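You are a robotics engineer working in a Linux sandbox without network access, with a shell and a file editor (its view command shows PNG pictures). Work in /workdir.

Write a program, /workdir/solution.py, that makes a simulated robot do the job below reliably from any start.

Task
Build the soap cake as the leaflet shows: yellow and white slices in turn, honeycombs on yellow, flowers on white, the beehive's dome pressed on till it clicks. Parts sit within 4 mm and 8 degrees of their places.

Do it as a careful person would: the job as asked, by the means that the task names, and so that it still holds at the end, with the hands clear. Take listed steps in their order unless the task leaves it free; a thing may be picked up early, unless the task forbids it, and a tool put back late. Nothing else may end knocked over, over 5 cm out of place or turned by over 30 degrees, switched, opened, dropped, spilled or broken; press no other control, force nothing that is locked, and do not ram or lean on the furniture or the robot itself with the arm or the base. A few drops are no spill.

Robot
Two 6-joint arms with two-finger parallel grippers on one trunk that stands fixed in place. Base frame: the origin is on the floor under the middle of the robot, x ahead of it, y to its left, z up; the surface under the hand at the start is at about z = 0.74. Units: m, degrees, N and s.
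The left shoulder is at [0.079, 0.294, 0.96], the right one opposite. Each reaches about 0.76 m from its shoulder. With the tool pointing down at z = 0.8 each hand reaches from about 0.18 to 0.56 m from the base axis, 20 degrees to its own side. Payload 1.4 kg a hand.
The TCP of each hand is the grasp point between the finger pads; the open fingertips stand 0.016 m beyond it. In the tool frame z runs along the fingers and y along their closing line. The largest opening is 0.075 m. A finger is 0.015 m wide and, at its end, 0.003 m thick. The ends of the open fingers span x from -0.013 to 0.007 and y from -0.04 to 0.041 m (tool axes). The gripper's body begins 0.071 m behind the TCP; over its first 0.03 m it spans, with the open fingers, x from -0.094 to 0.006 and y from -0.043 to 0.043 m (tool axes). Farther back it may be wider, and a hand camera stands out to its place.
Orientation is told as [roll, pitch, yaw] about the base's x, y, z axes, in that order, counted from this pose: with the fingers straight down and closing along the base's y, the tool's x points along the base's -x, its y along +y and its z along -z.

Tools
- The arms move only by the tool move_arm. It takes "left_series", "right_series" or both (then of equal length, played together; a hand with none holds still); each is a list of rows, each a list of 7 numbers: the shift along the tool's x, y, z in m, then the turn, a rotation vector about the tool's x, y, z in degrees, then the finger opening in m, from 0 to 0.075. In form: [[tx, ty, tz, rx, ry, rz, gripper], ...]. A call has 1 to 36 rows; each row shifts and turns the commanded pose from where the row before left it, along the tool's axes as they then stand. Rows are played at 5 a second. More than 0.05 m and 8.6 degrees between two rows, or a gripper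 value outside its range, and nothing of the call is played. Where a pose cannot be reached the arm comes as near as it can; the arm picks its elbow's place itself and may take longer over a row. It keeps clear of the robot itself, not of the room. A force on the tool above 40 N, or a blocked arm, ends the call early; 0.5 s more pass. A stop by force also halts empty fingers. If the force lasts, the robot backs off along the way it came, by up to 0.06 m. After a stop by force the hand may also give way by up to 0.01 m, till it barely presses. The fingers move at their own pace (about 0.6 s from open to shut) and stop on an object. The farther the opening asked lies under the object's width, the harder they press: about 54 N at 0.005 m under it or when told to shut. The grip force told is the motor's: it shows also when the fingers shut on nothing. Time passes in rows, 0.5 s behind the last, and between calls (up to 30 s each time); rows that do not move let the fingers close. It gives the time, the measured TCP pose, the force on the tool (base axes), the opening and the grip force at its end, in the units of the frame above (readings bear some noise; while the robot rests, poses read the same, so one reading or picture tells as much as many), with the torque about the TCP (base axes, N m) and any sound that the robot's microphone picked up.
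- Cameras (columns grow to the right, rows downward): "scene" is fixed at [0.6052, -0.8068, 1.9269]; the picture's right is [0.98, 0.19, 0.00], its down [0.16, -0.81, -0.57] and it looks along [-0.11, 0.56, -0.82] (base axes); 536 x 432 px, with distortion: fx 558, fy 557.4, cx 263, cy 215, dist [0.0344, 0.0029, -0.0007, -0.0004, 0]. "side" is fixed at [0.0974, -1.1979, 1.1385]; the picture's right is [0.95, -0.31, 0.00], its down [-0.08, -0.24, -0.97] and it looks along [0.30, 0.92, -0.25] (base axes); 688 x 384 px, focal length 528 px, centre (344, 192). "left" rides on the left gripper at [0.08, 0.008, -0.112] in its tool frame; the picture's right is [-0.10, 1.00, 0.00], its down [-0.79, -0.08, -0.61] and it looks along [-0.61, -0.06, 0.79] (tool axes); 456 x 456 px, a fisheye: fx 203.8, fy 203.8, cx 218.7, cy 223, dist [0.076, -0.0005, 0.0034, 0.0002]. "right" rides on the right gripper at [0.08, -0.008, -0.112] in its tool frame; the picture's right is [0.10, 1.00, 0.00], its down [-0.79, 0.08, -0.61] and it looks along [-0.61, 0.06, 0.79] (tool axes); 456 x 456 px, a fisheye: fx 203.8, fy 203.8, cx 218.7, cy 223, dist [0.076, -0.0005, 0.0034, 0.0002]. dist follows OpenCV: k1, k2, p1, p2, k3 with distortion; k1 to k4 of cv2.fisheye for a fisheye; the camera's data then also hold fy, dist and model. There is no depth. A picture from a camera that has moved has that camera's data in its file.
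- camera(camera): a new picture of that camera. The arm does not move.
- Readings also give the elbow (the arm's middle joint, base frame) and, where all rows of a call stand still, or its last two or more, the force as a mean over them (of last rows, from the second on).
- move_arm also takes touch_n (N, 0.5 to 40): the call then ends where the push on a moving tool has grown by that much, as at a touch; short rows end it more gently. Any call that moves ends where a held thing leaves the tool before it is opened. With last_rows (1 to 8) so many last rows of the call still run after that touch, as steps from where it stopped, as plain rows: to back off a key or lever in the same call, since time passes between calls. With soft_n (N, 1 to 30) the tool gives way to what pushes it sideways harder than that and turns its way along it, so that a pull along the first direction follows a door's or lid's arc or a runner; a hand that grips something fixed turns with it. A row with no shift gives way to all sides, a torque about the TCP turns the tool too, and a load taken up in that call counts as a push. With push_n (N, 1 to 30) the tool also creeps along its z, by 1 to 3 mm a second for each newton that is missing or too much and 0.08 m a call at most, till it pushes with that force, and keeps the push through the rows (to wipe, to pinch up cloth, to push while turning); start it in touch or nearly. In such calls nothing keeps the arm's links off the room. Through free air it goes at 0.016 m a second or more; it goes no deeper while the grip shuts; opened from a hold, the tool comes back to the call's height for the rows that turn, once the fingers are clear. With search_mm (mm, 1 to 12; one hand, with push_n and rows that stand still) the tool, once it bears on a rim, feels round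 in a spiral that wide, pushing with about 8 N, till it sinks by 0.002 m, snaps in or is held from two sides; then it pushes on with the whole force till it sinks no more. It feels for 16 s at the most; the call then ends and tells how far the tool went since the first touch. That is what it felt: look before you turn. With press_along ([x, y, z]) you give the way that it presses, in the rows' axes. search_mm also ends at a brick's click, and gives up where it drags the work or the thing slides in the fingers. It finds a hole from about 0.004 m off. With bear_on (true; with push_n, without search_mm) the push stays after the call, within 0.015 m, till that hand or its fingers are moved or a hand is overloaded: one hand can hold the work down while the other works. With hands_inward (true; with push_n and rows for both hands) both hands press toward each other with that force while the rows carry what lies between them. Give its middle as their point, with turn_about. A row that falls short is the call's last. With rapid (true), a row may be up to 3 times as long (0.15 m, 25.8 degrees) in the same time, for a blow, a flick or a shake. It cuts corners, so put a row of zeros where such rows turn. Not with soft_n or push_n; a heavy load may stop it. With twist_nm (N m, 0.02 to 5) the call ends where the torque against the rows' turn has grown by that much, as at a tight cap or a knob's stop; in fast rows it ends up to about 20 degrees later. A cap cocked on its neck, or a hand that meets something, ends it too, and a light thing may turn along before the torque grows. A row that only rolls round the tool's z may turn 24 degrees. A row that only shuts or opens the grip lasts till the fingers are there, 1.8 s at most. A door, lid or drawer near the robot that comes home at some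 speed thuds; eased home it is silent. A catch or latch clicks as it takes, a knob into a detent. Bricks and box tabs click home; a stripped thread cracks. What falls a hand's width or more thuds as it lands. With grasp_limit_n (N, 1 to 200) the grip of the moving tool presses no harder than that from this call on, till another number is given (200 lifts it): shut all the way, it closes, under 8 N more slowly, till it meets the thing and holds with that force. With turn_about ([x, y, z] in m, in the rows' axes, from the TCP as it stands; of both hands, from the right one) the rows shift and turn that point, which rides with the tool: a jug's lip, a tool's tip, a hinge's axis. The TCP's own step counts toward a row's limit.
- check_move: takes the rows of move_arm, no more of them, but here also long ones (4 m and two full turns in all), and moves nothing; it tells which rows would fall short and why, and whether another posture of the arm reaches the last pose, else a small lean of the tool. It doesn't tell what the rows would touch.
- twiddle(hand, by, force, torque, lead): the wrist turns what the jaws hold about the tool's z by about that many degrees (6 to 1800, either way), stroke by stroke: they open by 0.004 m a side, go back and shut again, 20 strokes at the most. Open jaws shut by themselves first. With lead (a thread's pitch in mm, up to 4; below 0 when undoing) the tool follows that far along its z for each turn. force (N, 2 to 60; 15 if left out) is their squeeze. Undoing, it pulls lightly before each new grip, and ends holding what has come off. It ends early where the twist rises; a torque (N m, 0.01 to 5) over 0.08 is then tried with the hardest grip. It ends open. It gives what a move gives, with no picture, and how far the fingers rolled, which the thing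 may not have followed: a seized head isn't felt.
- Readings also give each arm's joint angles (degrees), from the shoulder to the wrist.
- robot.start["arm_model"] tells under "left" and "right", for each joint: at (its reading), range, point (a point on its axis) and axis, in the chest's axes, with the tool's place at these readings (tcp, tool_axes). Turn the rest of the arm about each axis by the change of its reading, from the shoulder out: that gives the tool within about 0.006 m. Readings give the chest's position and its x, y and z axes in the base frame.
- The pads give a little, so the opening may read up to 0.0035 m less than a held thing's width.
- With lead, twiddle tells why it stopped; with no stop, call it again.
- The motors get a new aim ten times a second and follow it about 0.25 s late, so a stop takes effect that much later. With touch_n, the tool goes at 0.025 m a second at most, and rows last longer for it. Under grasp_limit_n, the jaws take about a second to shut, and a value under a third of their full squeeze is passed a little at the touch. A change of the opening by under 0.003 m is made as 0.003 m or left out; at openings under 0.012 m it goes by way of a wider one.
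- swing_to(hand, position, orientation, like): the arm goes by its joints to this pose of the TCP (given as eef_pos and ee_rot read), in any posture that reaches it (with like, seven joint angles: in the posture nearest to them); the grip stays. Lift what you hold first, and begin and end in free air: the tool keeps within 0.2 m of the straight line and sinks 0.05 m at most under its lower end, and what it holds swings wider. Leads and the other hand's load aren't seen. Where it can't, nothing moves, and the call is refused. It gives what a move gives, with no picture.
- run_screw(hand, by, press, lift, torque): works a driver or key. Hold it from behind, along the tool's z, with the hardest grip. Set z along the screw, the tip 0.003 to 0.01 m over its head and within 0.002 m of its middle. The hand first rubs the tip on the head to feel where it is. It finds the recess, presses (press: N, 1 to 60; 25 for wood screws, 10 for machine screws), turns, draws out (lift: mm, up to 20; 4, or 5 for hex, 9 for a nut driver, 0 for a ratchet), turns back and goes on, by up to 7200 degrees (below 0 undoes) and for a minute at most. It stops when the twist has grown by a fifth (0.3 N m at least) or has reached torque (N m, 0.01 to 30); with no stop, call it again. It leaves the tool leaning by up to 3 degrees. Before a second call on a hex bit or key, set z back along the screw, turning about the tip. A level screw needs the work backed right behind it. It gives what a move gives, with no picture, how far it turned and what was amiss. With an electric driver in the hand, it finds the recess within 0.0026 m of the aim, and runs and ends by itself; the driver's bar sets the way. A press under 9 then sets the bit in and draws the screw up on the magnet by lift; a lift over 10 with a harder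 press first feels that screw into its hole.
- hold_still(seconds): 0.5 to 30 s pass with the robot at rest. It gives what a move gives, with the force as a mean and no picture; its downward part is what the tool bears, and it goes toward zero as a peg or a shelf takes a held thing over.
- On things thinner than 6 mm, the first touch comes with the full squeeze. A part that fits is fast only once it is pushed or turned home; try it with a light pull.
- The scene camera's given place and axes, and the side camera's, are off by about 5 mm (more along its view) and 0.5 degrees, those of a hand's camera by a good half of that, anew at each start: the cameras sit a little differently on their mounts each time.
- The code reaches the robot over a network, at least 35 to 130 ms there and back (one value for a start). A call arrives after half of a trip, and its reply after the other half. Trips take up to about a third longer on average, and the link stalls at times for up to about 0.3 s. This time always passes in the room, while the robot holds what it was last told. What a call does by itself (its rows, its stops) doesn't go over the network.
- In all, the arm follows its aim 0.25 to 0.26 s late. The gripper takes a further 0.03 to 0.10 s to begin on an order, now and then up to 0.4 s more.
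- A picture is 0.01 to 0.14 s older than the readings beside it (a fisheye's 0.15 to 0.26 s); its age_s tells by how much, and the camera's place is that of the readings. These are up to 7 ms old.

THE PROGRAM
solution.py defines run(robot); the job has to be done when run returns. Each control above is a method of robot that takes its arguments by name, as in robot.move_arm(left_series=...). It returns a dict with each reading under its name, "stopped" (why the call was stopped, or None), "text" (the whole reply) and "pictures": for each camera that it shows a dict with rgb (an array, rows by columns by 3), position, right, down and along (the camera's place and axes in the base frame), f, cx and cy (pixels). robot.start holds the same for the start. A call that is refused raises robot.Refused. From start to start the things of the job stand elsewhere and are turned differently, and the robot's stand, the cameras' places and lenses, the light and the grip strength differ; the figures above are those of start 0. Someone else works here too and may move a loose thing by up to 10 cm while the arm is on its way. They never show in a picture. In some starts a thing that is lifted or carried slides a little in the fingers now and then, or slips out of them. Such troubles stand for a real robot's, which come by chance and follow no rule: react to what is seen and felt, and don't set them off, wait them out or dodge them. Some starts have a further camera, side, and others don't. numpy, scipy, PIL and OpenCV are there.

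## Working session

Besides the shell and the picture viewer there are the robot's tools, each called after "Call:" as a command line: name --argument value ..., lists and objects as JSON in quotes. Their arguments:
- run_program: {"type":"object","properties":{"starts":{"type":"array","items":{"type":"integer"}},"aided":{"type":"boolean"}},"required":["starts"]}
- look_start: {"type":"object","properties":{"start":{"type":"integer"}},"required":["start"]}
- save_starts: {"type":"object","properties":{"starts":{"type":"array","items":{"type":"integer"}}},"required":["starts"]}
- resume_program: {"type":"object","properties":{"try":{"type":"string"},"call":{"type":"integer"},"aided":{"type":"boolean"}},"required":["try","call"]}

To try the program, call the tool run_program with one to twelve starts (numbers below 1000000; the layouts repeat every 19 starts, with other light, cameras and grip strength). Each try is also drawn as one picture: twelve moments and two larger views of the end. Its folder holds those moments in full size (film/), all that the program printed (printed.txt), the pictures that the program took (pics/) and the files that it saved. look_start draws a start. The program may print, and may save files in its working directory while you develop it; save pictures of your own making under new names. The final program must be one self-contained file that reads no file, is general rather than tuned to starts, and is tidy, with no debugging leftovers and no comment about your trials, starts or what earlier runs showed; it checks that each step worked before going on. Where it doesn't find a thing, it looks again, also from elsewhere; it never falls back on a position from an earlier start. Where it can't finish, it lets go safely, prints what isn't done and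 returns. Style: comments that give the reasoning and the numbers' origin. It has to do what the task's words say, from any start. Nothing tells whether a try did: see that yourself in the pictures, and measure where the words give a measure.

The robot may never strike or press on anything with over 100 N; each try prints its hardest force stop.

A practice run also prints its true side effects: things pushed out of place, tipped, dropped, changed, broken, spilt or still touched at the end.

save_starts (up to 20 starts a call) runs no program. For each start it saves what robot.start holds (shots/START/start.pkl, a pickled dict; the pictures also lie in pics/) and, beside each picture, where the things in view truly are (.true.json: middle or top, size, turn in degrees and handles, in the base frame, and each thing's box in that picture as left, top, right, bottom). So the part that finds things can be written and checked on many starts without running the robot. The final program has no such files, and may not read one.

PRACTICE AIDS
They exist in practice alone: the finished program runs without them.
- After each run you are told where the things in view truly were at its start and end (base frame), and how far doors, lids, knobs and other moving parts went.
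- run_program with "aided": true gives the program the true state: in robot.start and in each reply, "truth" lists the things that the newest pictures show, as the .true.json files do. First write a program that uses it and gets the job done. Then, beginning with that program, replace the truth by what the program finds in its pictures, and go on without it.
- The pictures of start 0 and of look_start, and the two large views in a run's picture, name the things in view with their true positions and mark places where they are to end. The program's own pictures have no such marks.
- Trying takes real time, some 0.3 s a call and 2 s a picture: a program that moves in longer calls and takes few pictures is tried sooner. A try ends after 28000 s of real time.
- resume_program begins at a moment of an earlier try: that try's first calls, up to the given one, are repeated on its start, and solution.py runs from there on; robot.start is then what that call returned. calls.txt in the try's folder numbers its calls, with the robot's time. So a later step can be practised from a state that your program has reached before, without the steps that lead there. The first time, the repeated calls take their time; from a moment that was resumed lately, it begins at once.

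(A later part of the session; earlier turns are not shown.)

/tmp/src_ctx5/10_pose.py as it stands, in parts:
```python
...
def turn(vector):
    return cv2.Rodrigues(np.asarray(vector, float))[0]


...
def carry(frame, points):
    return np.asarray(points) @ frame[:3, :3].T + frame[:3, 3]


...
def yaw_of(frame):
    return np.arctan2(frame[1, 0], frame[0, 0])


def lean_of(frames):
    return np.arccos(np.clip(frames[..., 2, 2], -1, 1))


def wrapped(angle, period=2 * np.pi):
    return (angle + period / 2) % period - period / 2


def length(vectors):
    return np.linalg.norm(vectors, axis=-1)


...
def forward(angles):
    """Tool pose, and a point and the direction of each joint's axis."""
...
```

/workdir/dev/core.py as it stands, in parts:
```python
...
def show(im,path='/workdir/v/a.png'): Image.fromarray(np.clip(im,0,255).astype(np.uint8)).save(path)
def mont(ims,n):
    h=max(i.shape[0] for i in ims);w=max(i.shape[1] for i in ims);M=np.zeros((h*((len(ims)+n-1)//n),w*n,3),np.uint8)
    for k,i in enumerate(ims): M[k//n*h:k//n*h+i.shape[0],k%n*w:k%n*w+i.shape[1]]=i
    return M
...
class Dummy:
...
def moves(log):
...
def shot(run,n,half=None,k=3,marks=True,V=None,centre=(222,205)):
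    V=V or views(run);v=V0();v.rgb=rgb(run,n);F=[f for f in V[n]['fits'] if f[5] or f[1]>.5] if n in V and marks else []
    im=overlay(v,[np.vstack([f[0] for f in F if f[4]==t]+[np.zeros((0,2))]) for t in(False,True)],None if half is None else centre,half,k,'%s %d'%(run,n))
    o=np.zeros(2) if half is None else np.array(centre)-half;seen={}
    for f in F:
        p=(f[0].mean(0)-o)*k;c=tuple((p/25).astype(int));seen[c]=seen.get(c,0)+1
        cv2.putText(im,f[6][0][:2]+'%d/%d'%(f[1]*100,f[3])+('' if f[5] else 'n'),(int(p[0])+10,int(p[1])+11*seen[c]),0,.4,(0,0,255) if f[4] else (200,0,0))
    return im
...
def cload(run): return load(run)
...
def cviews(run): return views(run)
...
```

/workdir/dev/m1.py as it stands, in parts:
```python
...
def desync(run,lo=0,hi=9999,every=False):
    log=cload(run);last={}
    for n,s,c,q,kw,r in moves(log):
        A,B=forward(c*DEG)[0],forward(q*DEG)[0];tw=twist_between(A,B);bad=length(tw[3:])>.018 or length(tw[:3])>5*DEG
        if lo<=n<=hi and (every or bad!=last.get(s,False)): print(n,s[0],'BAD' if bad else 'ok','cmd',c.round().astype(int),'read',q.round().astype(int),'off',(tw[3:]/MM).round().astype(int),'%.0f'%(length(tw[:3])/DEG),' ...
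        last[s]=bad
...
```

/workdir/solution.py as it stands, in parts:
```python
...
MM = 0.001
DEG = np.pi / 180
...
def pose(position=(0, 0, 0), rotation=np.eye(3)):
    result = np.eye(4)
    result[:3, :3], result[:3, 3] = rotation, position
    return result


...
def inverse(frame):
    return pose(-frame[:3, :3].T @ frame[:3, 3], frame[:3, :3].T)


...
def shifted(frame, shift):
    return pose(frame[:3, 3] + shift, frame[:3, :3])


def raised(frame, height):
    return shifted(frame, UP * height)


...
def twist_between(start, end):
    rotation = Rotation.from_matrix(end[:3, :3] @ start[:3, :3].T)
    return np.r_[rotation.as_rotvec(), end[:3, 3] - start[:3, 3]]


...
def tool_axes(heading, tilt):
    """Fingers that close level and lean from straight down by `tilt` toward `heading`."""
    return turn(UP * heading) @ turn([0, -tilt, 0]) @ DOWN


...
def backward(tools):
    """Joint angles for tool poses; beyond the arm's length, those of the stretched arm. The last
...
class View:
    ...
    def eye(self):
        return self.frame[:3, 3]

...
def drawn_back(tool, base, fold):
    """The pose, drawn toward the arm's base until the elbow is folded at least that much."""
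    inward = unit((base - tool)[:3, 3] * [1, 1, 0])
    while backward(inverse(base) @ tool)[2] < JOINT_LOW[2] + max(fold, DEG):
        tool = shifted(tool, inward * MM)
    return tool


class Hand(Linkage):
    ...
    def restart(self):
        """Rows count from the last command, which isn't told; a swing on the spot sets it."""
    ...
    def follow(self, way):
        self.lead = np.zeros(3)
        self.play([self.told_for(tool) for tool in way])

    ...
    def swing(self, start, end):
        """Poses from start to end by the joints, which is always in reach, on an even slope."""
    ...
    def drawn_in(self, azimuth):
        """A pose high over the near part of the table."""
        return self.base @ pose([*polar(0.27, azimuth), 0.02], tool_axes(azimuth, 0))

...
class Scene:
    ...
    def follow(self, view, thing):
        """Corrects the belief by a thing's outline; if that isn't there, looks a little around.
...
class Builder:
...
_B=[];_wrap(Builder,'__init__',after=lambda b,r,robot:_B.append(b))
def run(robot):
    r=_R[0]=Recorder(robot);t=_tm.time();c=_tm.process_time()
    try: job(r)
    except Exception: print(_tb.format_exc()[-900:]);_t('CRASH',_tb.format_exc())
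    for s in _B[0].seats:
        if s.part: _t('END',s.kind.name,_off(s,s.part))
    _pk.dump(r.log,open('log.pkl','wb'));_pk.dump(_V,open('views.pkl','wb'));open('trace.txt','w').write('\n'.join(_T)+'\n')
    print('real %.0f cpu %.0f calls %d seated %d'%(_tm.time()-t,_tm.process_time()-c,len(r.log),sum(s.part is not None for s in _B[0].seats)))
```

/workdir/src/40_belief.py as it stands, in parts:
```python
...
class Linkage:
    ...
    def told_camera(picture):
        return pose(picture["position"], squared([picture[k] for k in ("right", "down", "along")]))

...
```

```bash
cd /workdir; cat dev/m2.py; cat dev/m1.py; cat dev/core.py; python dev/m2.py | cut -c1-260 | head -50
```

```text
from core import *
import re,collections
for run in sys.argv[1:]:
    log=cload(run);k=0;prev=-9
    for n,s,c,q,kw,r in moves(log):
        L=[l for l in r['text'].split('\n') if 'out of reach' in l]
        if L:
            k+=1
            if n-prev>8: print(run,n,s[0],'of',len(kw.get(s+'_series',[])),re.sub(r'.*as far as the arm can: ','',L[0])[:150],'| read',q.round().astype(int),'tcp',(np.array(r[s+'_eef_pos'])/MM).round().astype(int))
            prev=n
    if k: print(run,k)
from core import *
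def desync(run,lo=0,hi=9999,every=False):
    log=cload(run);last={}
    for n,s,c,q,kw,r in moves(log):
        A,B=forward(c*DEG)[0],forward(q*DEG)[0];tw=twist_between(A,B);bad=length(tw[3:])>.018 or length(tw[:3])>5*DEG
        if lo<=n<=hi and (every or bad!=last.get(s,False)): print(n,s[0],'BAD' if bad else 'ok','cmd',c.round().astype(int),'read',q.round().astype(int),'off',(tw[3:]/MM).round().astype(int),'%.0f'%(length(tw[:3])/DEG),'tcp',(np.array(r[s+'_eef_pos'])/MM).round().astype(int),'el',(np.array(r[s+'_elbow'])/MM).round().astype(int))
        last[s]=bad
if __name__=='__main__':
    for run in sys.argv[1:]: print(run);desync(run)
import glob,pickle,json,sys,time
for f in sorted(glob.glob('/workdir/src/*.py')): exec(compile(open(f).read(),f,'exec'))
from PIL import Image
np.set_printoptions(precision=2,suppress=True,linewidth=170)
def show(im,path='/workdir/v/a.png'): Image.fromarray(np.clip(im,0,255).astype(np.uint8)).save(path)
def mont(ims,n):
    h=max(i.shape[0] for i in ims);w=max(i.shape[1] for i in ims);M=np.zeros((h*((len(ims)+n-1)//n),w*n,3),np.uint8)
    for k,i in enumerate(ims): M[k//n*h:k//n*h+i.shape[0],k%n*w:k%n*w+i.shape[1]]=i
    return M
def camframe(p):
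    u,_,v=np.linalg.svd(np.array([p['right'],p['down'],p['along']],float).T);return pose(p['position'],u@v)
def overlay(view,outlines,centre=None,half=45,k=4,text=''):
    if centre is None: x0,y0,w,h=0,0,456,300
    else: x0,y0,w,h=int(centre[0])-half,int(centre[1])-half,2*half,2*half
    im=cv2.warpAffine(view.rgb,np.array([[k,0,-k*x0],[0,k,-k*y0]],float),(int(w*k),int(h*k)),flags=cv2.INTER_CUBIC)
    for j,o in enumerate(outlines):
        for u in (o.pixels if hasattr(o,'pixels') else o): 
            q=tuple(np.round((u-[x0,y0])*k).astype(int));col=[(255,0,0),(0,255,255),(0,0,255),(0,255,0),(255,0,255)][j%5]
            cv2.rectangle(im,q,(q[0]+(k>2),q[1]+(k>2)),col,-1)
    cv2.putText(im,text,(2,12),0,.42,(255,255,255));return im
def truth0(n):
    T={}
    for f in sorted(glob.glob(f'/workdir/shots/{n}/pics/*.true.json')):
        for t in json.load(open(f))['things']: T[(t['name'],tuple(t['centre']))]=t
    return list(T.values())
def start0(n): return pickle.load(open(f'/workdir/shots/{n}/start.pkl','rb'))
def load(run): return pickle.load(open(glob.glob(f'/workdir/runs/{run}*/log.pkl')[0],'rb'))
def pics(log): return [(kw['camera'],r['pictures'][kw['camera']]) for n,kw,r in log if n=='camera']
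class Fixed:
    def __init__(s,c): s.camera=c;s.grey=np.zeros(2,np.float32)
class Dummy:
    def __init__(s,start): s.start=start
NAMES={'cake plate':'plate','soap honeycomb':'comb','soap flower':'flower','goat milk soap slice':'white','turmeric soap slice':'yellow'}
def tframe(t):
    k=NAMES[t['name']];y=t['yaw']*DEG;c=np.array(t['centre']);h=t['size'][2]/2
    return flat_pose(c-UP*h+(np.r_[polar(-(G['sx0']+G['sx1'])/2*MM,y),0] if k in('white','yellow') else 0),y)
def replay(log,scene):
    H={h.side:h for h in scene.hands}
    for n,kw,r in log[1:]:
        if n=='camera':
            h=H[kw['camera']];p=r['pictures'][h.side];h.take_reading(h.told_camera(p)@inverse(h.told_mount));yield View(p,h)
        elif 'left_eef_pos' in r:
            for h in H.values(): h.take_reply(r)
SURVEYS=sorted(d.split('/')[-1] for d in glob.glob('/workdir/runs/0[01][09]_*'))
KN={'cake plate':PLATE,'soap honeycomb':COMB,'soap flower':FLOWER,'goat milk soap slice':WHITE,'turmeric soap slice':YELLOW}
KINDS=[PLATE]+PARTS
def rdir(run): return sorted(glob.glob(f'/workdir/runs/{run}*'))[0]
def views(run): return pickle.load(open(rdir(run)+'/views.pkl','rb'))
@functools.lru_cache(None)
def picfiles(run):
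    F=sorted((f for f in glob.glob(rdir(run)+'/pics/*.png') if '/000_' not in f),key=lambda f:int(f.split('/')[-1].split('_')[0]))
    return dict(zip([int(l.split()[0]) for l in open(rdir(run)+'/calls.txt') if 'camera' in l],F))
def rgb(run,n): return np.array(Image.open(picfiles(run)[n]).convert('RGB'))
def told(r,side): return pose(r[side+'_eef_pos'],Rotation.from_euler('xyz',r[side+'_ee_rot'],degrees=True).as_matrix()@DOWN)
def moves(log):
    "n, side, command angles, read angles, kw, reply"
    S=log[0][2];cmd={};chest=pose(S["chest position"],squared(S["chest axes"]))
    B={s:inverse(chest@pose([*S['arm_model'][s]['point'][0][:2],0])) for s in('left','right')}
    for n,(name,kw,r) in enumerate(log):
        if name=='swing_to': s=kw['hand'];cmd[s]=pose(kw['position'],Rotation.from_euler('xyz',kw['orientation'],degrees=True).as_matrix()@DOWN)
        elif name=='move_arm':
            s='left' if 'left_series' in kw else 'right'
            for row in kw[s+'_series']: cmd[s]=cmd[s]@pose(row[:3],turn(np.array(row[3:6])*DEG))
        else: continue
        yield n,s,backward(B[s]@cmd[s])/DEG,backward(B[s]@told(r,s))/DEG,kw,r
class V0: pass
def shot(run,n,half=None,k=3,marks=True,V=None,centre=(222,205)):
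    V=V or views(run);v=V0();v.rgb=rgb(run,n);F=[f for f in V[n]['fits'] if f[5] or f[1]>.5] if n in V and marks else []
    im=overlay(v,[np.vstack([f[0] for f in F if f[4]==t]+[np.zeros((0,2))]) for t in(False,True)],None if half is None else centre,half,k,'%s %d'%(run,n))
    o=np.zeros(2) if half is None else np.array(centre)-half;seen={}
    for f in F:
        p=(f[0].mean(0)-o)*k;c=tuple((p/25).astype(int));seen[c]=seen.get(c,0)+1
        cv2.putText(im,f[6][0][:2]+'%d/%d'%(f[1]*100,f[3])+('' if f[5] else 'n'),(int(p[0])+10,int(p[1])+11*seen[c]),0,.4,(0,0,255) if f[4] else (200,0,0))
    return im
KBY={k.name:k for k in KINDS+[LEAFLET]}
class FH:
    def __init__(s,c): s.camera=c;s.grey=np.zeros(2,np.float32)
@functools.lru_cache(None)
def cload(run): return load(run)
@functools.lru_cache(None)
def cviews(run): return views(run)
def vw(run,n):
    V=cviews(run)[n];p=dict(cload(run)[n][2]['pictures'][V['side']]);p['rgb']=rgb(run,n);v=View(p,FH(V['cam']));v.info=V;v.n=n;v.run=run
    v.width=[r for _,_,r in cload(run)[:n+1] if V['side']+'_width' in r][-1][V['side']+'_width'];return v
def screens_of(v,but=None):
    return Blocks.joined([KBY[t[0]].shape.blocks.placed(t[1]) for t in v.info['things'] if t is not but]+[gripper(round(v.width/MM),False).blocks.placed(v.info['tool'])])
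def believed(run,n,half=80,k=3,centre=(222,205),kinds=None):
    v=vw(run,n);O=[]
    for t in v.info['things']:
        if t[0]=='leaflet' or kinds and t[0] not in kinds or length(t[1][:3,3]-v.eye)>.35: continue
        try: O.append(Outline(v,KBY[t[0]].shape,t[1],screens_of(v,t)).pixels)
        except Exception: pass
    return overlay(v,[np.vstack(O)[::1]],centre,half,k,'%s %d'%(run,n))
def restore(run,n):
    "Builder with the things as believed after picture n"
    b=Builder(Dummy(cload(run)[0][2]));V=cviews(run)[n]
    for t in V['things']:
        th=Thing(b.belief,KBY[t[0]],t[1].copy(),spread(1,1));th.trust=t[2];b.scene.things.append(th)
    b.plate.part=b.scene.plate=b.scene.of_kind(PLATE)[0];b.scene.plate.seated=True;b.scene.leaflet=b.scene.of_kind(LEAFLET)[0];b.scene.middle=b.scene.plate.position[1]
    for s in b.seats:
        if s.base.part:
            c=[t for t in b.scene.of_kind(s.kind) if s.misfit(t)<1];s.part=c[0] if c else None
            if c: c[0].seated=True
    return b
class Stop(BaseException): pass
class Replay:
    class Refused(Exception): pass
    def __init__(s,run,upto=None): s.run=run;s.log=cload(run);s.start=s.log[0][2];s.n=0;s.upto=upto or len(s.log)-1
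    def __getattr__(s,name):
        def f(**kw):
            if s.n>=s.upto or s.log[s.n+1][0]!=name: raise Stop(s.n,name)
            s.n+=1;r=dict(s.log[s.n][2])
            if name=='camera': r['pictures']={k:{**p,'rgb':rgb(s.run,s.n)} for k,p in r['pictures'].items()}
            return r
        return f
def rerun(run,upto=None):
    b=Builder(Replay(run,upto))
    try: b.build()
    except Stop as e: print('stopped at',e.args)
    return b
```

```bash
cd /workdir; ls runs | tr '\n' ' '; python dev/m2.py 015_start0 015_start1 015_start4 015_start6 015_start7 015_start9 015_start14 015_start18 016_start24 016_start29 016_start32 016_start34 016_start37 | cut -c1-280 | head -50
```

```text
002_start0 003_start0 004_start0 005_start5 006_start3 007_start8 008_start8 009_start1 009_start8 010_start0 010_start10 010_start12 010_start14 010_start16 010_start17 010_start2 010_start3 010_start4 010_start6 011_start2 012_start2 013_start12 013_start2 013_start3 014_start0 014_start12 014_start7 015_start0 015_start1 015_start14 015_start18 015_start4 015_start6 015_start7 015_start9 016_start19 016_start20 016_start21 016_start22 016_start24 016_start27 016_start28 016_start29 016_start30 016_start32 016_start34 016_start37 016_start24 446 l of 35 row 30 (row 30: the arm would meet the robot's body; short by 0.024 m and 0.0 degrees) | read [-55   6  46 -73 -48 -62] tcp [316 107 862]
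016_start24 462 l of 19 row 8 (row 8: joint 4 at its end (1 is at the shoulder); short by 0.003 m and 4.0 degrees) | read [-40  17 -33  -3 -28 -39] tcp [ 368  111 1108]
016_start24 505 r of 21 row 14 (row 14: the arm would meet the other arm; short by 0.022 m and 3.0 degrees) | read [ 42  50 -41 -27  -1   0] tcp [434  39 908]
016_start24 24
016_start29 766 r of 6 row 3 (row 3: joint 4 at its end (1 is at the shoulder); short by 0.012 m and 0.0 degrees) | read [ 26  57 -54  -2   0  98] tcp [486 -46 913]
016_start29 1
016_start37 520 l of 25 row 10 (row 10: joint 4 at its end (1 is at the shoulder); short by 0.018 m and 5.0 degrees) | read [-50  57 -54  -6  -9 -58] tcp [362 -71 908]
016_start37 545 l of 13 row 5 (row 5: joint 4 at its end (1 is at the shoulder); short by 0.007 m and 3.0 degrees) | read [-68  59 -51  -5   5 -17] tcp [ 197 -120  885]
016_start37 556 l of 27 row 7 (row 7: joint 4 at its end (1 is at the shoulder); short by 0.02 m and 0.0 degrees) | read [-67  54 -46  -4   8 -25] tcp [ 188 -112  904]
016_start37 585 l of 21 row 4 (row 4: the arm would meet the robot's body; short by 0.015 m and 5.0 degrees) | read [-67  52 -25 -20   5 -11] tcp [194 -80 836]
016_start37 596 l of 35 row 2 (row 2: joint 4 at its end (1 is at the shoulder); short by 0.012 m and 2.0 degrees) | read [ 41 -21  18  -3 -20   0] tcp [ 132  439 1045]
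016_start37 800 r of 6 row 2 (row 2: the arm is stretched; short by 0.007 m and 0.0 degrees) | read [ 12  79 -75 -42  -5  -5] tcp [ 684 -159  838]
016_start37 810 r of 13 row 2 (row 2: the arm is stretched; short by 0.014 m and 1.0 degrees) | read [ 11  79 -76 -41  -6  -4] tcp [ 685 -167  839]
016_start37 836 r of 14 row 3 (row 3: the arm is stretched; short by 0.021 m and 1.0 degrees) | read [  9  79 -69 -48  -7  -8] tcp [ 692 -189  811]
016_start37 20
```

```bash
cd /workdir; cp -r src /tmp/src_ctx6; cp solution.py /tmp/solution_ctx6_dev.py; cat dev/x_none.py; cat > /tmp/x.py <<'E'

def run(robot):
    b=Builder(robot)
    for hand in b.hands:
        hand.restart()
        hand.follow(hand.swing(hand.tool, hand.drawn_in(hand.sign * 20 * DEG)))
    h=b.hands[0]
    def rows_to(goals):
        rows=[];c=h.command
        for g in goals:
            s=twist_between(np.eye(4),inverse(c)@g);rows.append([*s[3:].tolist(),*(s[:3]/DEG).tolist(),0.075]);c=g
        return rows
    def chk(name,goals,full=False):
        r=robot.check_move(left_series=rows_to(goals))
        print(name,{k:v for k,v in r.items()} if full else r['text'][:330])
        return r
    chk('fine',[raised(h.command,-0.02)],True)
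    chk('high',[raised(h.command,0.02),raised(h.command,0.2)],True)
    # stretch
    for tilt in (54,0):
        q=backward(inverse(h.told_base)@pose(h.told_base[:3,3]*[1,1,0]+[0.7 if tilt else 0.6,0,0.76],tool_axes(0,tilt*DEG)))
        for fold in (12,8,4,1):
            T=drawn_back(pose(h.told_base[:3,3]*[1,1,0]+[0.75,0,0.76],tool_axes(0,tilt*DEG)),h.told_base,fold*DEG)
            chk('tilt %d fold %d x %.4f'%(tilt,fold,T[0,3]),[T])
        for more in (1,2,3,5,8):
            chk(' more %d'%more,[shifted(T,[more*MM,0,0])])
E
cat src/*.py | sed 's/^def run(robot):/def job(robot):/' > solution.py; cat /tmp/x.py >> solution.py
```

```text
(no output)
```

Call:
run_program --starts '[0]'

```text
start 0: the program ran to its end; ended at 8 s after 24 calls; force stops 0; side effects: none; picture: runs/017_start0/film.png
truly, at the start (base frame, m): cake plate middle [0.49, 0.055, 0.752], turned -90.0 degrees; soap honeycomb middle [0.369, -0.378, 0.747], turned 26.0 degrees; goat milk soap slice middle [0.425, 0.302, 0.773], turned 138.0 degrees; soap flower middle [0.2, 0.022, 0.747], turned 180.0 degrees; turmeric soap slice middle [0.625, 0.317, 0.773], turned 94.0 degrees; turmeric soap slice middle [0.295, 0.207, 0.767], turned -101.0 degrees; soap honeycomb middle [0.5, -0.304, 0.753], turned -151.0 degrees; goat milk soap slice middle [0.648, 0.105, 0.767], turned 174.0 degrees; goat milk soap slice middle [0.551, 0.428, 0.773], turned 71.0 degrees; turmeric soap slice middle [0.514, 0.31, 0.773], turned 180.0 degrees; soap honeycomb middle [0.528, 0.193, 0.753], turned 134.0 degrees; goat milk soap slice middle [0.486, 0.526, 0.767], turned -73.0 degrees; soap flower middle [0.407, -0.125, 0.753], turned -24.0 degrees; soap flower middle [0.48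, -0.235, 0.753], turned -96.0 degrees; turmeric soap slice middle [0.755, 0.43, 0.767], turned -114.0 degrees; soap honeycomb middle [0.583, -0.192, 0.753], turned 177.0 degrees
truly, at the end (base frame, m): cake plate middle [0.49, 0.055, 0.752], turned -90.0 degrees; soap honeycomb middle [0.369, -0.378, 0.747], turned 26.0 degrees; goat milk soap slice middle [0.425, 0.302, 0.773], turned 138.0 degrees; soap flower middle [0.2, 0.022, 0.747], turned 180.0 degrees; turmeric soap slice middle [0.625, 0.317, 0.773], turned 94.0 degrees; turmeric soap slice middle [0.295, 0.207, 0.767], turned -101.0 degrees; soap honeycomb middle [0.5, -0.304, 0.753], turned -151.0 degrees; goat milk soap slice middle [0.648, 0.105, 0.767], turned 174.0 degrees; goat milk soap slice middle [0.551, 0.428, 0.773], turned 71.0 degrees; turmeric soap slice middle [0.514, 0.31, 0.773], turned 180.0 degrees; soap honeycomb middle [0.528, 0.193, 0.753], turned 134.0 degrees; goat milk soap slice middle [0.486, 0.526, 0.767], turned -73.0 degrees; soap flower middle [0.407, -0.125, 0.753], turned -24.0 degrees; soap flower middle [0.48, -0.235, 0.753], turned -96.0 degrees; turmeric soap slice middle [0.755, 0.43, 0.767], turned -114.0 degrees; soap honeycomb middle [0.583, -0.192, 0.753], turned 177.0 degrees
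1 left hand would fall short: row 1 (row 1: the arm is stretched; short by 0.004 m and 0.0 degrees; another posture of the arm reaches the last pose)
 more 2 left hand would fall short: row 1 (row 1: the arm is stretched; short by 0.005 m and 0.0 degrees; no clear posture reaches the last pose from here; it does with the tool turned by [0.0, -30.0, 0.0] degrees about the base axes)
 more 3 left hand would fall short: row 1 (row 1: the arm is stretched; short by 0.007 m and 1.0 degrees; no clear posture reaches the last pose from here; it does with the tool turned by [0.0, -30.0, 0.0] degrees about the base axes)
 more 5 left hand would fall short: row 1 (row 1: the arm is stretched; short by 0.01 m and 1.0 degrees; no clear posture reaches the last pose from here; it does with the tool turned by [0.0, -30.0, 0.0] degrees about the base axes)
 more 8 left hand would fall short: row 1 (row 1: the arm is stretched; short by 0.014 m and 1.0 degrees; no clear posture reaches the last pose from here; it does with the tool turned by [0.0, -30.0, 0.0] degrees about the base axes)
tilt 0 fold 12 x 0.5471 every row is in reach
tilt 0 fold 8 x 0.5491 every row is in reach
tilt 0 fold 4 x 0.5501 every row is in reach
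tilt 0 fold 1 x 0.5501 every row is in reach
 more 1 left hand would fall short: row 1 (row 1: the arm can't take that pose from this posture; short by 0.003 m and 0.0 degrees; another posture of the arm reaches the last pose)
 more 2 left hand would fall short: row 1 (row 1: the arm can't take that pose from this posture; short by 0.004 m and 0.0 degrees; no clear posture reaches the last pose from here; it does with the tool turned by [11.0, -11.0, 0.0] degrees about the base axes)
 more 3 left hand would fall short: row 1 (row 1: the arm can't take that pose from this posture; short by 0.006 m and 0.0 degrees; no clear posture reaches the last pose from here; it does with the tool turned by [11.0, -11.0, 0.0] degrees about the base axes)
 more 5 left hand would fall short: row 1 (row 1: the arm can't take that pose from this posture; short by 0.009 m and 1.0 degrees; no clear posture reaches the last pose from here; it does with the tool turned by [11.0, -11.0, 0.0] degrees about the base axes)
 more 8 left hand would fall short: row 1 (row 1: the arm can't take that pose from this posture; short by 0.013 m and 1.0 degrees; no clear posture reaches the last pose from here; it does with the tool turned by [11.0, -11.0, 0.0] degrees about the base axes)
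```

```bash
cd /workdir; head -8 runs/017_start0/printed.txt | cut -c1-900
```

```text
fine {'stopped': None, 'text': 'every row is in reach', 'every row is in reach': '', 'pictures': {}}
high {'stopped': None, 'text': 'left hand would fall short: row 2 (row 2: joint 4 at its end (1 is at the shoulder); short by 0.15 m and 0.0 degrees; no clear posture reaches the last pose from here)', 'left hand would fall short': 'row 2 (row 2: joint 4 at its end (1 is at the shoulder); short by 0.15 m and 0.0 degrees; no clear posture reaches the last pose from here)', 'pictures': {}}
tilt 54 fold 12 x 0.7611 every row is in reach
tilt 54 fold 8 x 0.7631 every row is in reach
tilt 54 fold 4 x 0.7631 every row is in reach
tilt 54 fold 1 x 0.7641 every row is in reach
 more 1 left hand would fall short: row 1 (row 1: the arm is stretched; short by 0.004 m and 0.0 degrees; another posture of the arm reaches the last pose)
 more 2 left hand would fall short: row 1 (row 1: the arm is stretched; short by 0.005 m and 0.0 degrees; no clear posture reaches the last pose from here; it does with the tool turned by [0.0, -30.0, 0.0] degrees about the base axes)
```

```bash
cd /workdir; python - <<'E'
import sys;sys.path.insert(0,'dev')
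from m1 import *
desync('016_start37',786,803,True)
E
```

```text
786 r ok cmd [ 35  56 -40 -32 -16 -54] read [ 34  58 -43 -31 -16 -55] off [ 7 -3 -2] 0 tcp [497  11 850] el [ 261 -163 1100]
787 r ok cmd [ 35  56 -42 -30 -16 -54] read [ 34  58 -45 -28 -16 -55] off [ 8 -2 -1] 0 tcp [498  11 863] el [ 261 -163 1100]
788 r ok cmd [ 35  56 -40 -32 -16 -54] read [ 34  58 -44 -29 -16 -55] off [ 6 -4 -1] 0 tcp [496  10 854] el [ 262 -163 1100]
790 r ok cmd [ 35  56 -38 -33 -16 -54] read [ 34  58 -42 -31 -16 -55] off [ 6 -3  0] 0 tcp [496  10 848] el [ 262 -163 1100]
791 r ok cmd [ 35  56 -37 -35 -16 -54] read [ 34  58 -40 -33 -16 -55] off [ 6 -2  1] 0 tcp [495  10 840] el [ 261 -162 1100]
792 r ok cmd [ 35  57 -35 -37 -16 -54] read [ 34  58 -38 -35 -16 -55] off [ 6 -3  1] 0 tcp [494  10 830] el [ 261 -162 1100]
794 r ok cmd [ 35  57 -35 -37 -16 -54] read [ 34  58 -38 -36 -16 -55] off [ 5 -2 -1] 0 tcp [493  11 828] el [ 261 -162 1100]
795 r ok cmd [ 34  58 -45 -28 -16 -55] read [ 34  61 -51 -25 -16 -55] off [9 0 2] 0 tcp [504  10 866] el [ 267 -161 1091]
797 r ok cmd [ 12  73 -58 -53  -4  -5] read [ 12  78 -67 -48  -5  -5] off [ 2 -1 -8] 1 tcp [ 684 -156  814] el [ 332 -242 1018]
799 r ok cmd [ 12  73 -65 -45  -5  -5] read [ 12  79 -76 -41  -5  -5] off [ 6 -1  0] 1 tcp [ 684 -158  843] el [ 332 -243 1015]
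800 r ok cmd [ 13  72 -59 -53  -5  -4] read [ 12  79 -75 -42  -5  -5] off [ 2 -7 14] 1 tcp [ 684 -159  838] el [ 333 -243 1014]
802 r ok cmd [ 13  71 -53 -58  -5  -4] read [ 12  74 -61 -51  -5  -5] off [ 1 -8  8] 1 tcp [ 685 -158  825] el [ 327 -245 1036]
803 r ok cmd [ 13  72 -51 -61  -5  -4] read [ 12  73 -55 -56  -5  -5] off [ 1 -8 10] 1 tcp [ 681 -154  808] el [ 326 -243 1039]
```

```bash
cd /workdir; python - <<'E'
import sys;sys.path.insert(0,'dev')
from core import *
for run in ['016_start37','016_start32','016_start34','016_start29','015_start6']:
    log=cload(run);print(run,[n for n,(a,_,_) in enumerate(log) if a=='swing_to'])
    for side in('left','right'):
        L=[]
        for n,s,c,q,kw,r in moves(log):
            if s==side and abs(abs(c[0])-20)<5 and abs(c[1]-10)<12 and abs(c[4])<5 and abs(c[5])<5 and r[s+'_eef_pos'][2]>.95:
                tw=twist_between(forward(c*DEG)[0],forward(q*DEG)[0]);L.append('%d%s'%(n,(tw[3:]/MM).round().astype(int)))
        print(side,' '.join(L)[:600])
E
```

```text
016_start37 [1, 3, 429, 602]
left 2[ 1  2 -2] 9[2 1 0] 17[ 3  3 -2] 39[ 0 -2 -3] 91[ 0  4 -2] 128[1 2 0] 180[ 2  1 -1] 236[2 2 0] 589[-122   45   35] 647[ 0  2 -2] 723[ 1 -4 -1] 770[ 3 -1 -1]
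right 4[-1 -1 -1] 12[ 2 -2  0] 20[1 0 0] 70[3 2 0] 94[0 0 0] 159[3 2 0] 183[ 0 -1  1] 251[ 4 -1  0] 595[ 6 -1 -2] 694[ 8 -1 -2] 747[ 7  1 -2]
016_start32 [1, 3]
left 2[ 1  1 -1] 17[ 1  1 -2] 41[ 0  1 -1] 128[2 2 0] 177[ 2  4 -3] 339[0 2 2] 394[1 0 1] 601[ 1 -1  2] 770[1 1 1]
right 4[1 0 1] 12[ 3 -1 -2] 22[ 3  0 -1] 50[0 0 0] 155[ 2 -1 -1] 221[3 1 1] 366[ 3 -1  0] 569[0 0 1] 765[ 0 -2  3] 773[-1 -2  1]
016_start34 [1, 3]
left 2[ 0  0 -1] 9[ 1  1 -2] 17[2 0 0] 43[2 2 0] 128[ 0  2 -1] 245[2 1 0] 324[ 2  4 -1] 377[ 3  1 -3] 764[2 2 1]
right 4[-1 -1  1] 14[ 0  1 -1] 24[ 1 -1  0] 48[0 0 0] 159[2 1 0] 272[ 3 -1  0] 355[2 1 0] 761[ 4 -1 -1]
016_start29 [1, 3]
left 2[-2  1  0] 9[1 1 0] 37[ 1  2 -1] 122[ 1 -1 -1] 178[ 1 -1 -1] 257[ 0  0 -1] 340[ 1 -1 -1] 414[ 0  2 -1] 669[ 1  1 -2] 709[ 2  1 -2] 761[ 3  1 -2] 803[ 3  1 -3] 825[ 3  0 -3] 877[ 1  0 -3] 917[ 1  0 -3] 969[ 1  0 -3] 1036[ 2  0 -4] 1088[ 2  0 -5] 1140[ 2  0 -3] 1192[ 0  0 -4] 1214[ 1 -1 -4] 1266[ 2  0 -4] 1291[ 1 -3 -7]
right 4[ 1 -2 -1] 18[ 1  1 -1] 42[ 1  0 -1] 149[ 2 -1 -1] 230[ 2  2 -2] 261[ 2  1 -1] 371[ 2  0 -1] 666[ 2  0 -1] 688[ 2 -1 -1] 740[ 1  0 -1] 794[ -2   2 -19] 806[ -1   3 -20] 856[ -1   3 -20] 898[ -1   3 -21] 948[  0   2 -21] 1017[ -2   1 -21] 1067[ -1   1 -20] 1121[ -2   4 -19] 1171[ -1   2 -20] 1195[ -1   2 -20] 1245[ -2   3 -19] 1269[ -2   3 -20] 1294[ -2   3 -19]
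015_start6 [1, 3]
left 2[-2  1  1] 7[2 2 0] 15[2 0 0] 37[ 2  2 -1] 153[ 2  2 -1] 326[1 2 0] 434[1 3 0] 444[2 3 1] 530[ 2  2 -1] 947[3 0 0]
right 4[ 0 -1  1] 10[ 2 -1 -1] 18[ 0  0 -1] 50[3 2 1] 180[ 1 -1 -2] 353[ 0 -2 -1] 439[ 0  0 -1] 467[ 1  1 -1] 944[-2  1  0]
```

```bash
cd /workdir; cat > dev/s1.py <<'E'
from core import *
# relative pose of seated things over time
for run in sys.argv[1:]:
    V=cviews(run);b=Builder(Dummy(cload(run)[0][2]));worst={}
    for n in sorted(V):
        T=V[n]['things'];P=[t for t in T if t[0]=='plate']
        if not P: continue
        fr={id(b.plate):P[0][1]}
        for k,s in enumerate(b.seats):
            if id(s.base) not in fr: continue
            F=fr[id(s.base)]@s.local
            c=[t for t in T if t[0]==s.kind.name and not t[3] and length(t[1][:3,3]-F[:3,3])<.008]
            if c:
                o=inverse(F)@c[0][1];fr[id(s)]=c[0][1]
                m=(length(o[:3,3])/MM,abs(wrapped(yaw_of(o),s.kind.period or 1e-9))/DEG,lean_of(o)/DEG)
                worst[s.kind.name]=np.maximum(worst.get(s.kind.name,0),m)
    print(run,' | '.join('%s %s'%(k[:6],np.round(v,1)) for k,v in worst.items()))
E
python dev/s1.py 016_start32 016_start34 016_start29 016_start37 016_start24 015_start4 015_start6 015_start7 015_start14; for r in 016_start32 016_start34 016_start29 016_start37 016_start24; do grep unsettle runs/$r/trace.txt | awk '{print $3,$NF}' | sed 's/ [0-9]*\]$/ loose/' | sort | uniq -c | tr '\n' ';' | tr -s ' '; echo; done; grep distrust runs/016_start{32,34,29}/trace.txt | head -30
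```

```text
016_start32 yellow [2.2 0.5 2.4] | white  [1.4 0.9 0.7] | hive b [1.7 0.  0.8] | big ri [3.2 0.  4.9] | small  [3.  0.  4.3] | dome [1.1 0.  0.9] | honeyc [2.2 1.4 4.5] | flower [1.3 1.1 1.3]
016_start34 yellow [1.6 1.5 1.6] | white  [1.5 0.4 0.6] | hive b [1.2 0.  0.5] | big ri [4.1 0.  3.8] | small  [3.7 0.  0.8] | dome [2.7 0.  3.7] | honeyc [1.1 0.6 0.4] | flower [1.4 2.8 0.2]
016_start29 yellow [1.6 1.2 1. ] | white  [1.3 0.6 1. ] | hive b [5.9 0.  2.9] | big ri [7.1 0.  6.6] | small  [4.2 0.  1.3] | dome [7.9 0.  6.7] | honeyc [1.9 0.9 0.6] | flower [1.8 0.8 0.3]
016_start37 yellow [3.4 6.8 2.6] | white  [1.6 1.8 2.7] | hive b [1.6 0.  0.8] | big ri [3.  0.  2.8] | small  [2.5 0.  1. ] | dome [3.3 0.  4. ] | honeyc [0.6 3.  0.2]
016_start24 yellow [1.5 1.1 2.5] | white  [1.1 0.5 0.4] | hive b [0.8 0.  2. ] | big ri [1.  0.  2.5]
015_start4 yellow [1.5 1.1 1.6] | white  [1.8 0.9 1.9] | hive b [1.2 0.  0.5] | big ri [1.4 0.  4. ] | small  [5.9 0.  5.6] | dome [0.4 0.  0.5] | honeyc [1.5 1.8 0.6] | flower [1.3 0.6 1.4]
015_start6 yellow [6.7 4.2 5.8] | white  [3.5 2.4 0.9] | hive b [1.  0.  0.6] | big ri [5.2 0.  2.9] | small  [4.9 0.  5.4] | dome [1.5 0.  1.4] | honeyc [1.9 0.8 0.9] | flower [1.7 0.7 1.2]
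015_start7 yellow [1.5 1.  1.5] | white  [3.4 1.  1. ] | hive b [2.5 0.  2.2] | big ri [1.4 0.  4.2] | small  [4.5 0.  5.7] | dome [1.9 0.  0.4] | honeyc [2.4 0.7 2.1] | flower [2.1 1.1 1.5]
015_start14 yellow [7.5 3.5 1.8] | white  [6.7 1.2 1.3] | hive b [1.1 0.  1.8] | big ri [1.5 0.  4. ] | small  [2.8 0.  6.2] | dome [0.5 0.  0.4] | honeyc [1.6 1.  0.5] | flower [1.6 1.1 1.2]
 3 big seated; 5 flower loose; 1 flower seated; 1 hive seated; 3 honeycomb seated; 4 small seated; 3 yellow seated;
 4 big seated; 1 dome loose; 2 dome seated; 6 flower loose; 1 hive loose; 1 small seated; 1 white loose; 1 white seated; 5 yellow seated;
 2 big loose; 4 big seated; 2 dome loose; 2 flower loose; 8 hive loose; 6 hive seated; 1 honeycomb loose; 1 honeycomb seated; 1 plate seated; 1 small seated; 1 white loose; 2 white seated; 2 yellow held; 2 yellow loose; 3 yellow seated;
 1 big held; 6 big loose; 5 big seated; 1 dome held; 6 dome loose; 3 dome seated; 10 flower loose; 1 hive held; 1 hive loose; 1 hive seated; 5 honeycomb loose; 2 plate seated; 3 small loose; 1 small seated; 3 white loose; 5 white seated; 3 yellow loose; 6 yellow seated;
 1 big held; 9 big loose; 1 big seated; 1 dome loose; 1 flower loose; 2 hive loose; 2 hive seated; 1 honeycomb loose; 2 white loose; 1 yellow loose; 3 yellow seated;
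runs/016_start32/trace.txt:280   distrust honeycomb [664 -128 739] 1 -> 3
runs/016_start32/trace.txt:283   distrust honeycomb [664 -128 739] 1 -> 2
runs/016_start32/trace.txt:433   distrust flower [487 -266 747] 2 -> 2
runs/016_start32/trace.txt:438   distrust flower [487 -266 747] 1 -> 1
runs/016_start32/trace.txt:741   distrust honeycomb [553 -37 795] 5 -> -1
runs/016_start34/trace.txt:426   distrust flower [648 -188 741] 1 -> 3
runs/016_start29/trace.txt:26   distrust white slice [650 50 741] 1 -> 0
runs/016_start29/trace.txt:28   distrust white slice [650 50 741] 1 -> -1
runs/016_start29/trace.txt:259   distrust white slice [356 136 743] 5 -> -1
runs/016_start29/trace.txt:259   distrust white slice [356 136 743] 2 -> -3
runs/016_start29/trace.txt:384   distrust honeycomb [267 -152 739] 2 -> 2
runs/016_start29/trace.txt:639   distrust honeycomb [550 -39 795] 5 -> -1
runs/016_start29/trace.txt:674   distrust small ring [485 -39 826] 2 -> 2
runs/016_start29/trace.txt:677   distrust small ring [485 -39 826] 2 -> 0
runs/016_start29/trace.txt:680   distrust small ring [485 -39 826] 2 -> -2
runs/016_start29/trace.txt:765   distrust hive base [490 -36 759] 2 -> 2
runs/016_start29/trace.txt:778   distrust dome [487 -39 848] 2 -> 2
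runs/016_start29/trace.txt:778   distrust big ring [488 -39 813] 1 -> 3
runs/016_start29/trace.txt:781   distrust big ring [488 -39 813] 2 -> 1
runs/016_start29/trace.txt:781   distrust dome [487 -39 848] 2 -> 0
runs/016_start29/trace.txt:784   distrust big ring [488 -39 813] 2 -> -1
runs/016_start29/trace.txt:784   distrust dome [487 -39 848] 5 -> -5
runs/016_start29/trace.txt:787   distrust hive base [278 6 745] 1 -> 3
runs/016_start29/trace.txt:862   distrust hive base [277 1 739] 1 -> 3
runs/016_start29/trace.txt:881   distrust hive base [277 1 739] 1 -> 3
runs/016_start29/trace.txt:881   distrust hive base [277 1 739] 2 -> 1
runs/016_start29/trace.txt:884   distrust hive base [277 1 739] 1 -> 0
runs/016_start29/trace.txt:884   distrust hive base [277 1 739] 2 -> -2
runs/016_start29/trace.txt:889   distrust big ring [293 26 745] 1 -> -1
runs/016_start29/trace.txt:891   distrust hive base [279 4 742] 1 -> -1
```

```bash
cd /workdir; python - <<'E'
import sys;sys.path.insert(0,'dev')
from core import *
show(mont([shot('016_start29',639,k=2),shot('016_start37',798,k=2)],1))
E
```

```text
(no output)
```

View /workdir/v/a.png

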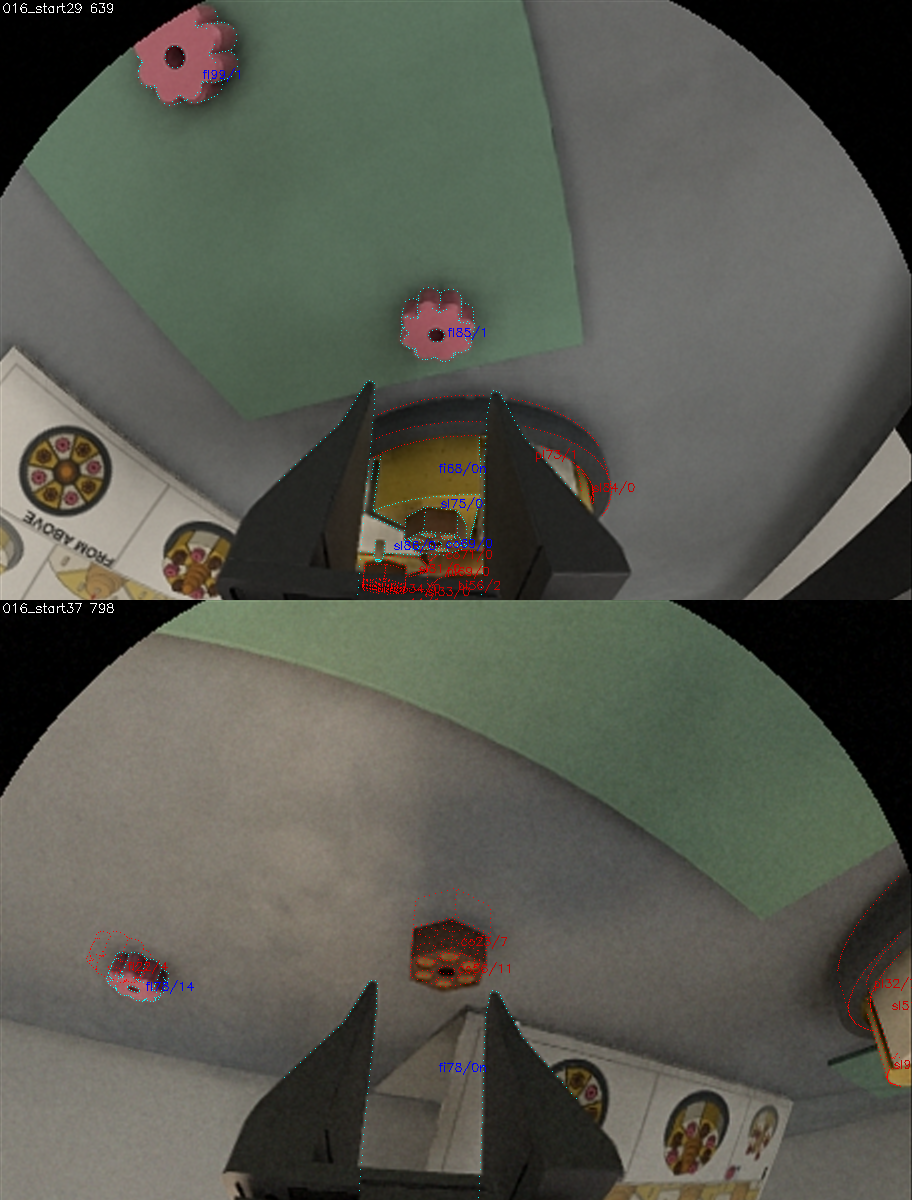

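```bash
cd /workdir; python - <<'E'
import sys;sys.path.insert(0,'dev')
from core import *
run='016_start37';log=cload(run)
S=log[0][2]
b=Builder(Dummy(S));h=b.hands[1]
for n in range(795,806):
    name,kw,r=log[n]
    if name=='camera':
        p=r['pictures']['right'];T=h.told_camera(p)@inverse(h.told_mount);print(n,'cam',T[:3,3]/MM,p.get('age_s'),r.get('time_s'),backward(inverse(h.told_base)@T)/DEG, 'true-told',twist_between(T,cviews(run)[n]['tool'])/np.r_[[DEG]*3,[MM]*3])
    else: print(n,name,len(kw.get('right_series',[])),np.array(r['right_eef_pos'])/MM,r['time_s'],r['right_joint angles'],r['right_ft_force'])
E
awk '$1>=795 && $1<=840' runs/016_start37/trace.txt | cut -c1-130 | head -40
```

```text
795 move_arm 6 [503.6  10.4 866.4] 1583.6 [33.8, 60.3, 0.0, 39.5, 64.9, 74.0, -55.1] [-4.4, -3.6, -1.3]
796 cam [503.62  10.09 865.96] 0.184 None [ 33.8   60.25 -50.27 -25.37 -15.9  -55.17] true-told [ -5.05   4.35   1.37 -16.86 -14.56 -15.44]
797 move_arm 16 [ 683.7 -155.7  813.9] 1588.5 [12.0, 77.3, 0.0, 23.3, 42.0, 84.9, -4.9] [5.4, 1.5, -1.3]
798 cam [ 683.34 -155.91  813.72] 0.196 None [ 12.03  77.3  -66.5  -48.09  -5.15  -4.92] true-told [ -3.56   7.11   1.05 -25.42 -10.75 -28.25]
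799 move_arm 5 [ 684.2 -158.   843.3] 1590.9 [11.8, 77.9, 0.0, 15.9, 48.2, 84.7, -4.9] [-1.1, -0.4, 0.7]
800 move_arm 6 [ 684.3 -158.8  838.4] 1592.2 [11.7, 78.1, 0.0, 16.4, 47.6, 84.7, -4.9] [0.3, -0.1, 0.6]
801 cam [ 684.79 -158.51  838.67] 0.198 None [ 11.73  78.6  -74.5  -42.14  -5.32  -4.93] true-told [ -3.38   7.71   0.79 -27.81 -11.58 -31.61]
802 move_arm 4 [ 685.2 -158.   824.8] 1594.4 [11.7, 73.2, 0.0, 29.9, 38.2, 84.6, -4.9] [3.4, 1.0, -0.7]
803 move_arm 6 [ 681.4 -154.5  808.2] 1596.4 [12.1, 72.5, 0.0, 34.9, 34.2, 84.7, -4.8] [6.5, 0.2, -0.2]
804 cam [ 681.46 -154.39  807.98] 0.188 None [ 12.14  72.59 -55.21 -55.83  -5.32  -4.76] true-told [ -3.41   7.27   0.59 -23.11 -13.62 -29.42]
805 move_arm 6 [ 690.2 -144.3  799.9] 1599.0 [12.9, 80.2, 0.0, 21.6, 39.3, 85.2, -3.8] [-3.4, -1.1, 0.4]
796    unsettle big ring [481 56 812] seated
796  PLACED [-0.5 0.1 0.2] yaw -0.6 lean 0.1 trust 4
796 FETCH honeycomb [664 -161 739] lean 1 right w 30 floor 3 head 7 tilt 31 slack 12
798    unsettle flower [750 -303 740] 
798   distrust honeycomb [664 -161 739] 1 -> 3
798   distrust honeycomb [664 -161 739] 2 -> 1
798 SETBACK the honeycomb is not seen where it was 
799 FETCH honeycomb [664 -161 739] lean 1 right w 30 floor 3 head 7 tilt 31 slack 12
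801    ground z -1.0 lean 0.8 -> z -0.4 swell 0.7%
802     z 44.9 miss [-1.6 7.2 -11.7] lead [-1.1 4.2 -4.2] F [3 1 -1]
803     z 33.9 miss [0.4 6.4 -7.1] lead [-0.9 8.4 -8.4] F [6 0 -0]
804    unsettle honeycomb [664 -160 740] 
805     z 22.2 miss [-4.4 -2.8 -12.2] lead [-4.0 6.4 -12.6] F [-3 -1 0]
806     z 18.2 miss [4.3 -0.3 -0.5] lead [-1.0 6.2 -12.9] F [4 1 3]
807    fingers 0.0 -> 28.4, 51 N
809    held True moved [0.5 -0.2 -0.1 -3.6 -0.3 1.2]
809  DELIVER seat 12 [545 52 795] head -36 tilt 31 slack 13
811    held True moved [-0.0 -0.0 -0.1 -0.2 0.1 0.3]
812     z 105.0 miss [-117.3 226.9 47.3] lead [-5.4 5.4 5.4] F [3 1 -2]
813     z 97.0 miss [-113.8 226.1 44.0] lead [-9.0 9.0 9.0] F [7 2 -1]
814    held True moved [0.0 -0.0 0.1 -0.1 0.0 0.2]
815     z 91.1 miss [-107.5 220.4 40.8] lead [-12.0 12.0 12.0] F [8 2 -1]
816     z 106.1 miss [-108.6 217.3 35.5] lead [-12.0 12.0 12.0] F [8 1 -1]
817     z 97.1 miss [-102.8 218.6 38.9] lead [-14.0 14.0 14.0] F [1 0 -2]
818    held True moved [-0.1 0.0 0.0 -0.1 0.0 0.1]
819     z 91.1 miss [-102.6 219.9 37.1] lead [-14.0 14.0 14.0] F [8 2 -1]
820     z 106.1 miss [-104.8 215.4 35.7] lead [-14.0 14.0 14.0] F [-2 -1 -2]
821     z 97.1 miss [-104.1 215.6 30.2] lead [-14.0 14.0 14.0] F [2 0 1]
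822    held True moved [0.0 -0.1 0.0 -0.1 0.0 0.1]
823     z 91.1 miss [-104.1 216.2 30.6] lead [-14.0 14.0 14.0] F [-6 -1 -0]
824     z 106.1 miss [-108.7 215.4 29.0] lead [-14.0 14.0 14.0] F [-5 -2 -0]
825     z 97.1 miss [-105.9 216.6 28.8] lead [-14.0 14.0 14.0] F [0 -1 2]
826    held True moved [-0.1 -0.0 -0.0 -0.0 -0.0 0.1]
827     z 91.2 miss [-105.9 216.1 28.2] lead [-14.0 14.0 14.0] F [-1 1 1]
828     z 106.2 miss [-109.3 215.4 29.0] lead [-14.0 14.0 14.0] F [-7 -1 0]
829     z 97.2 miss [-104.4 216.4 32.9] lead [-14.0 14.0 14.0] F [4 -0 0]
830    held True moved [-0.0 -0.0 0.1 -0.1 0.0 0.1]
831     z 91.2 miss [-105.9 215.9 28.3] lead [-14.0 14.0 14.0] F [-3 -1 0]
832     z 83.2 miss [-107.5 217.5 29.8] lead [-14.0 14.0 14.0] F [-4 -1 1]
833     z 74.2 miss [-108.5 218.2 29.2] lead [-14.0 14.0 14.0] F [1 1 0]
```

```bash
cd /workdir; python - <<'E'
import sys;sys.path.insert(0,'dev')
from core import *
run='016_start37';log=cload(run)
S=log[0][2]
b=Builder(Dummy(S));h=b.hands[1]
print([l for l in log[810][2]['text'].split('\n') if not l.startswith('left_')])
cmd=None
for n,s,c,q,kw,r in moves(log):
    if n in(807,808): print(n,c,q);cmd=forward(c*DEG)[0]
    if n==810:
        for row in kw['right_series']:
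            cmd=cmd@pose(row[:3],turn(np.array(row[3:6])*DEG));print(backward(cmd)/DEG,carry(h.told_base,cmd[:3,3])/MM)
        print(q)
E
```

```text
['time_s: 1606.6', 'right_eef_pos: [0.6846, -0.1673, 0.8391]', 'right_ee_rot: [2.8, -37.8, 15.9]', 'right_ft_force: [1.9, 0.2, -2.3]', 'right_wrist_torque: [0.0, -0.03, -0.03]', 'right_width: 0.0284', 'right_finger_force: 50.7', 'right_joint angles: [10.7, 78.2, 0.0, 15.9, 48.4, 84.1, -4.1]', 'right_elbow: [0.3339, -0.248, 1.0142]', 'right hand out of reach, approached as far as the arm can: row 2 (row 2: the arm is stretched; short by 0.014 m and 1.0 degrees)', "right joints allow a turn about the tool's z of: [40.0, -20.0]", 'chest position: [-0.0002, 0.0001, 0.9601]', 'chest axes: [[1.0, 0.0, 0.0], [0.0, 1.0, 0.0], [0.0, 0.0, 1.0]]', 'stops so far: 1, the hardest at 40 N']
807 [ 13.75  77.1  -55.97 -59.21  -3.39  -3.15] [ 12.84  78.07 -61.73 -54.32  -4.75  -3.77]
808 [ 12.8   76.63 -65.63 -48.97  -4.77  -3.8 ] [ 11.8   80.28 -76.24 -41.87  -5.49  -3.97]
[ 11.77  74.61 -64.6  -47.8   -5.52  -3.95] [ 682.14 -157.18  830.24]
[ 13.08  74.3  -64.69 -47.24  -4.46  -2.05] [ 678.01 -144.87  832.94]
[ 15.69  73.67 -64.85 -46.13  -2.34   1.75] [ 669.08 -120.58  838.38]
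[ 19.6   72.73 -65.05 -44.51   0.84   7.46] [654.09 -85.02 846.6 ]
[ 23.52  71.77 -65.17 -42.94   4.03  13.16] [637.27 -50.66 854.9 ]
[ 27.44  70.77 -65.16 -41.46   7.21  18.86] [618.71 -17.61 863.27]
[ 31.35  69.72 -65.   -40.08  10.39  24.56] [598.52  14.01 871.7 ]
[ 35.27  68.59 -64.65 -38.81  13.57  30.27] [576.82  44.09 880.19]
[ 37.88  67.79 -64.3  -38.04  15.69  34.07] [561.56  63.24 885.87]
[ 39.18  67.38 -64.08 -37.68  16.75  35.97] [553.72  72.54 888.72]
[ 39.18  67.38 -64.08 -37.68  16.75  35.97] [553.72  72.54 888.72]
[ 39.18  67.38 -64.08 -37.68  16.75  35.97] [553.72  72.54 888.72]
[ 39.18  67.38 -64.08 -37.68  16.75  35.97] [553.72  72.54 888.72]
[ 10.74  79.3  -76.24 -40.54  -5.97  -4.12]
```

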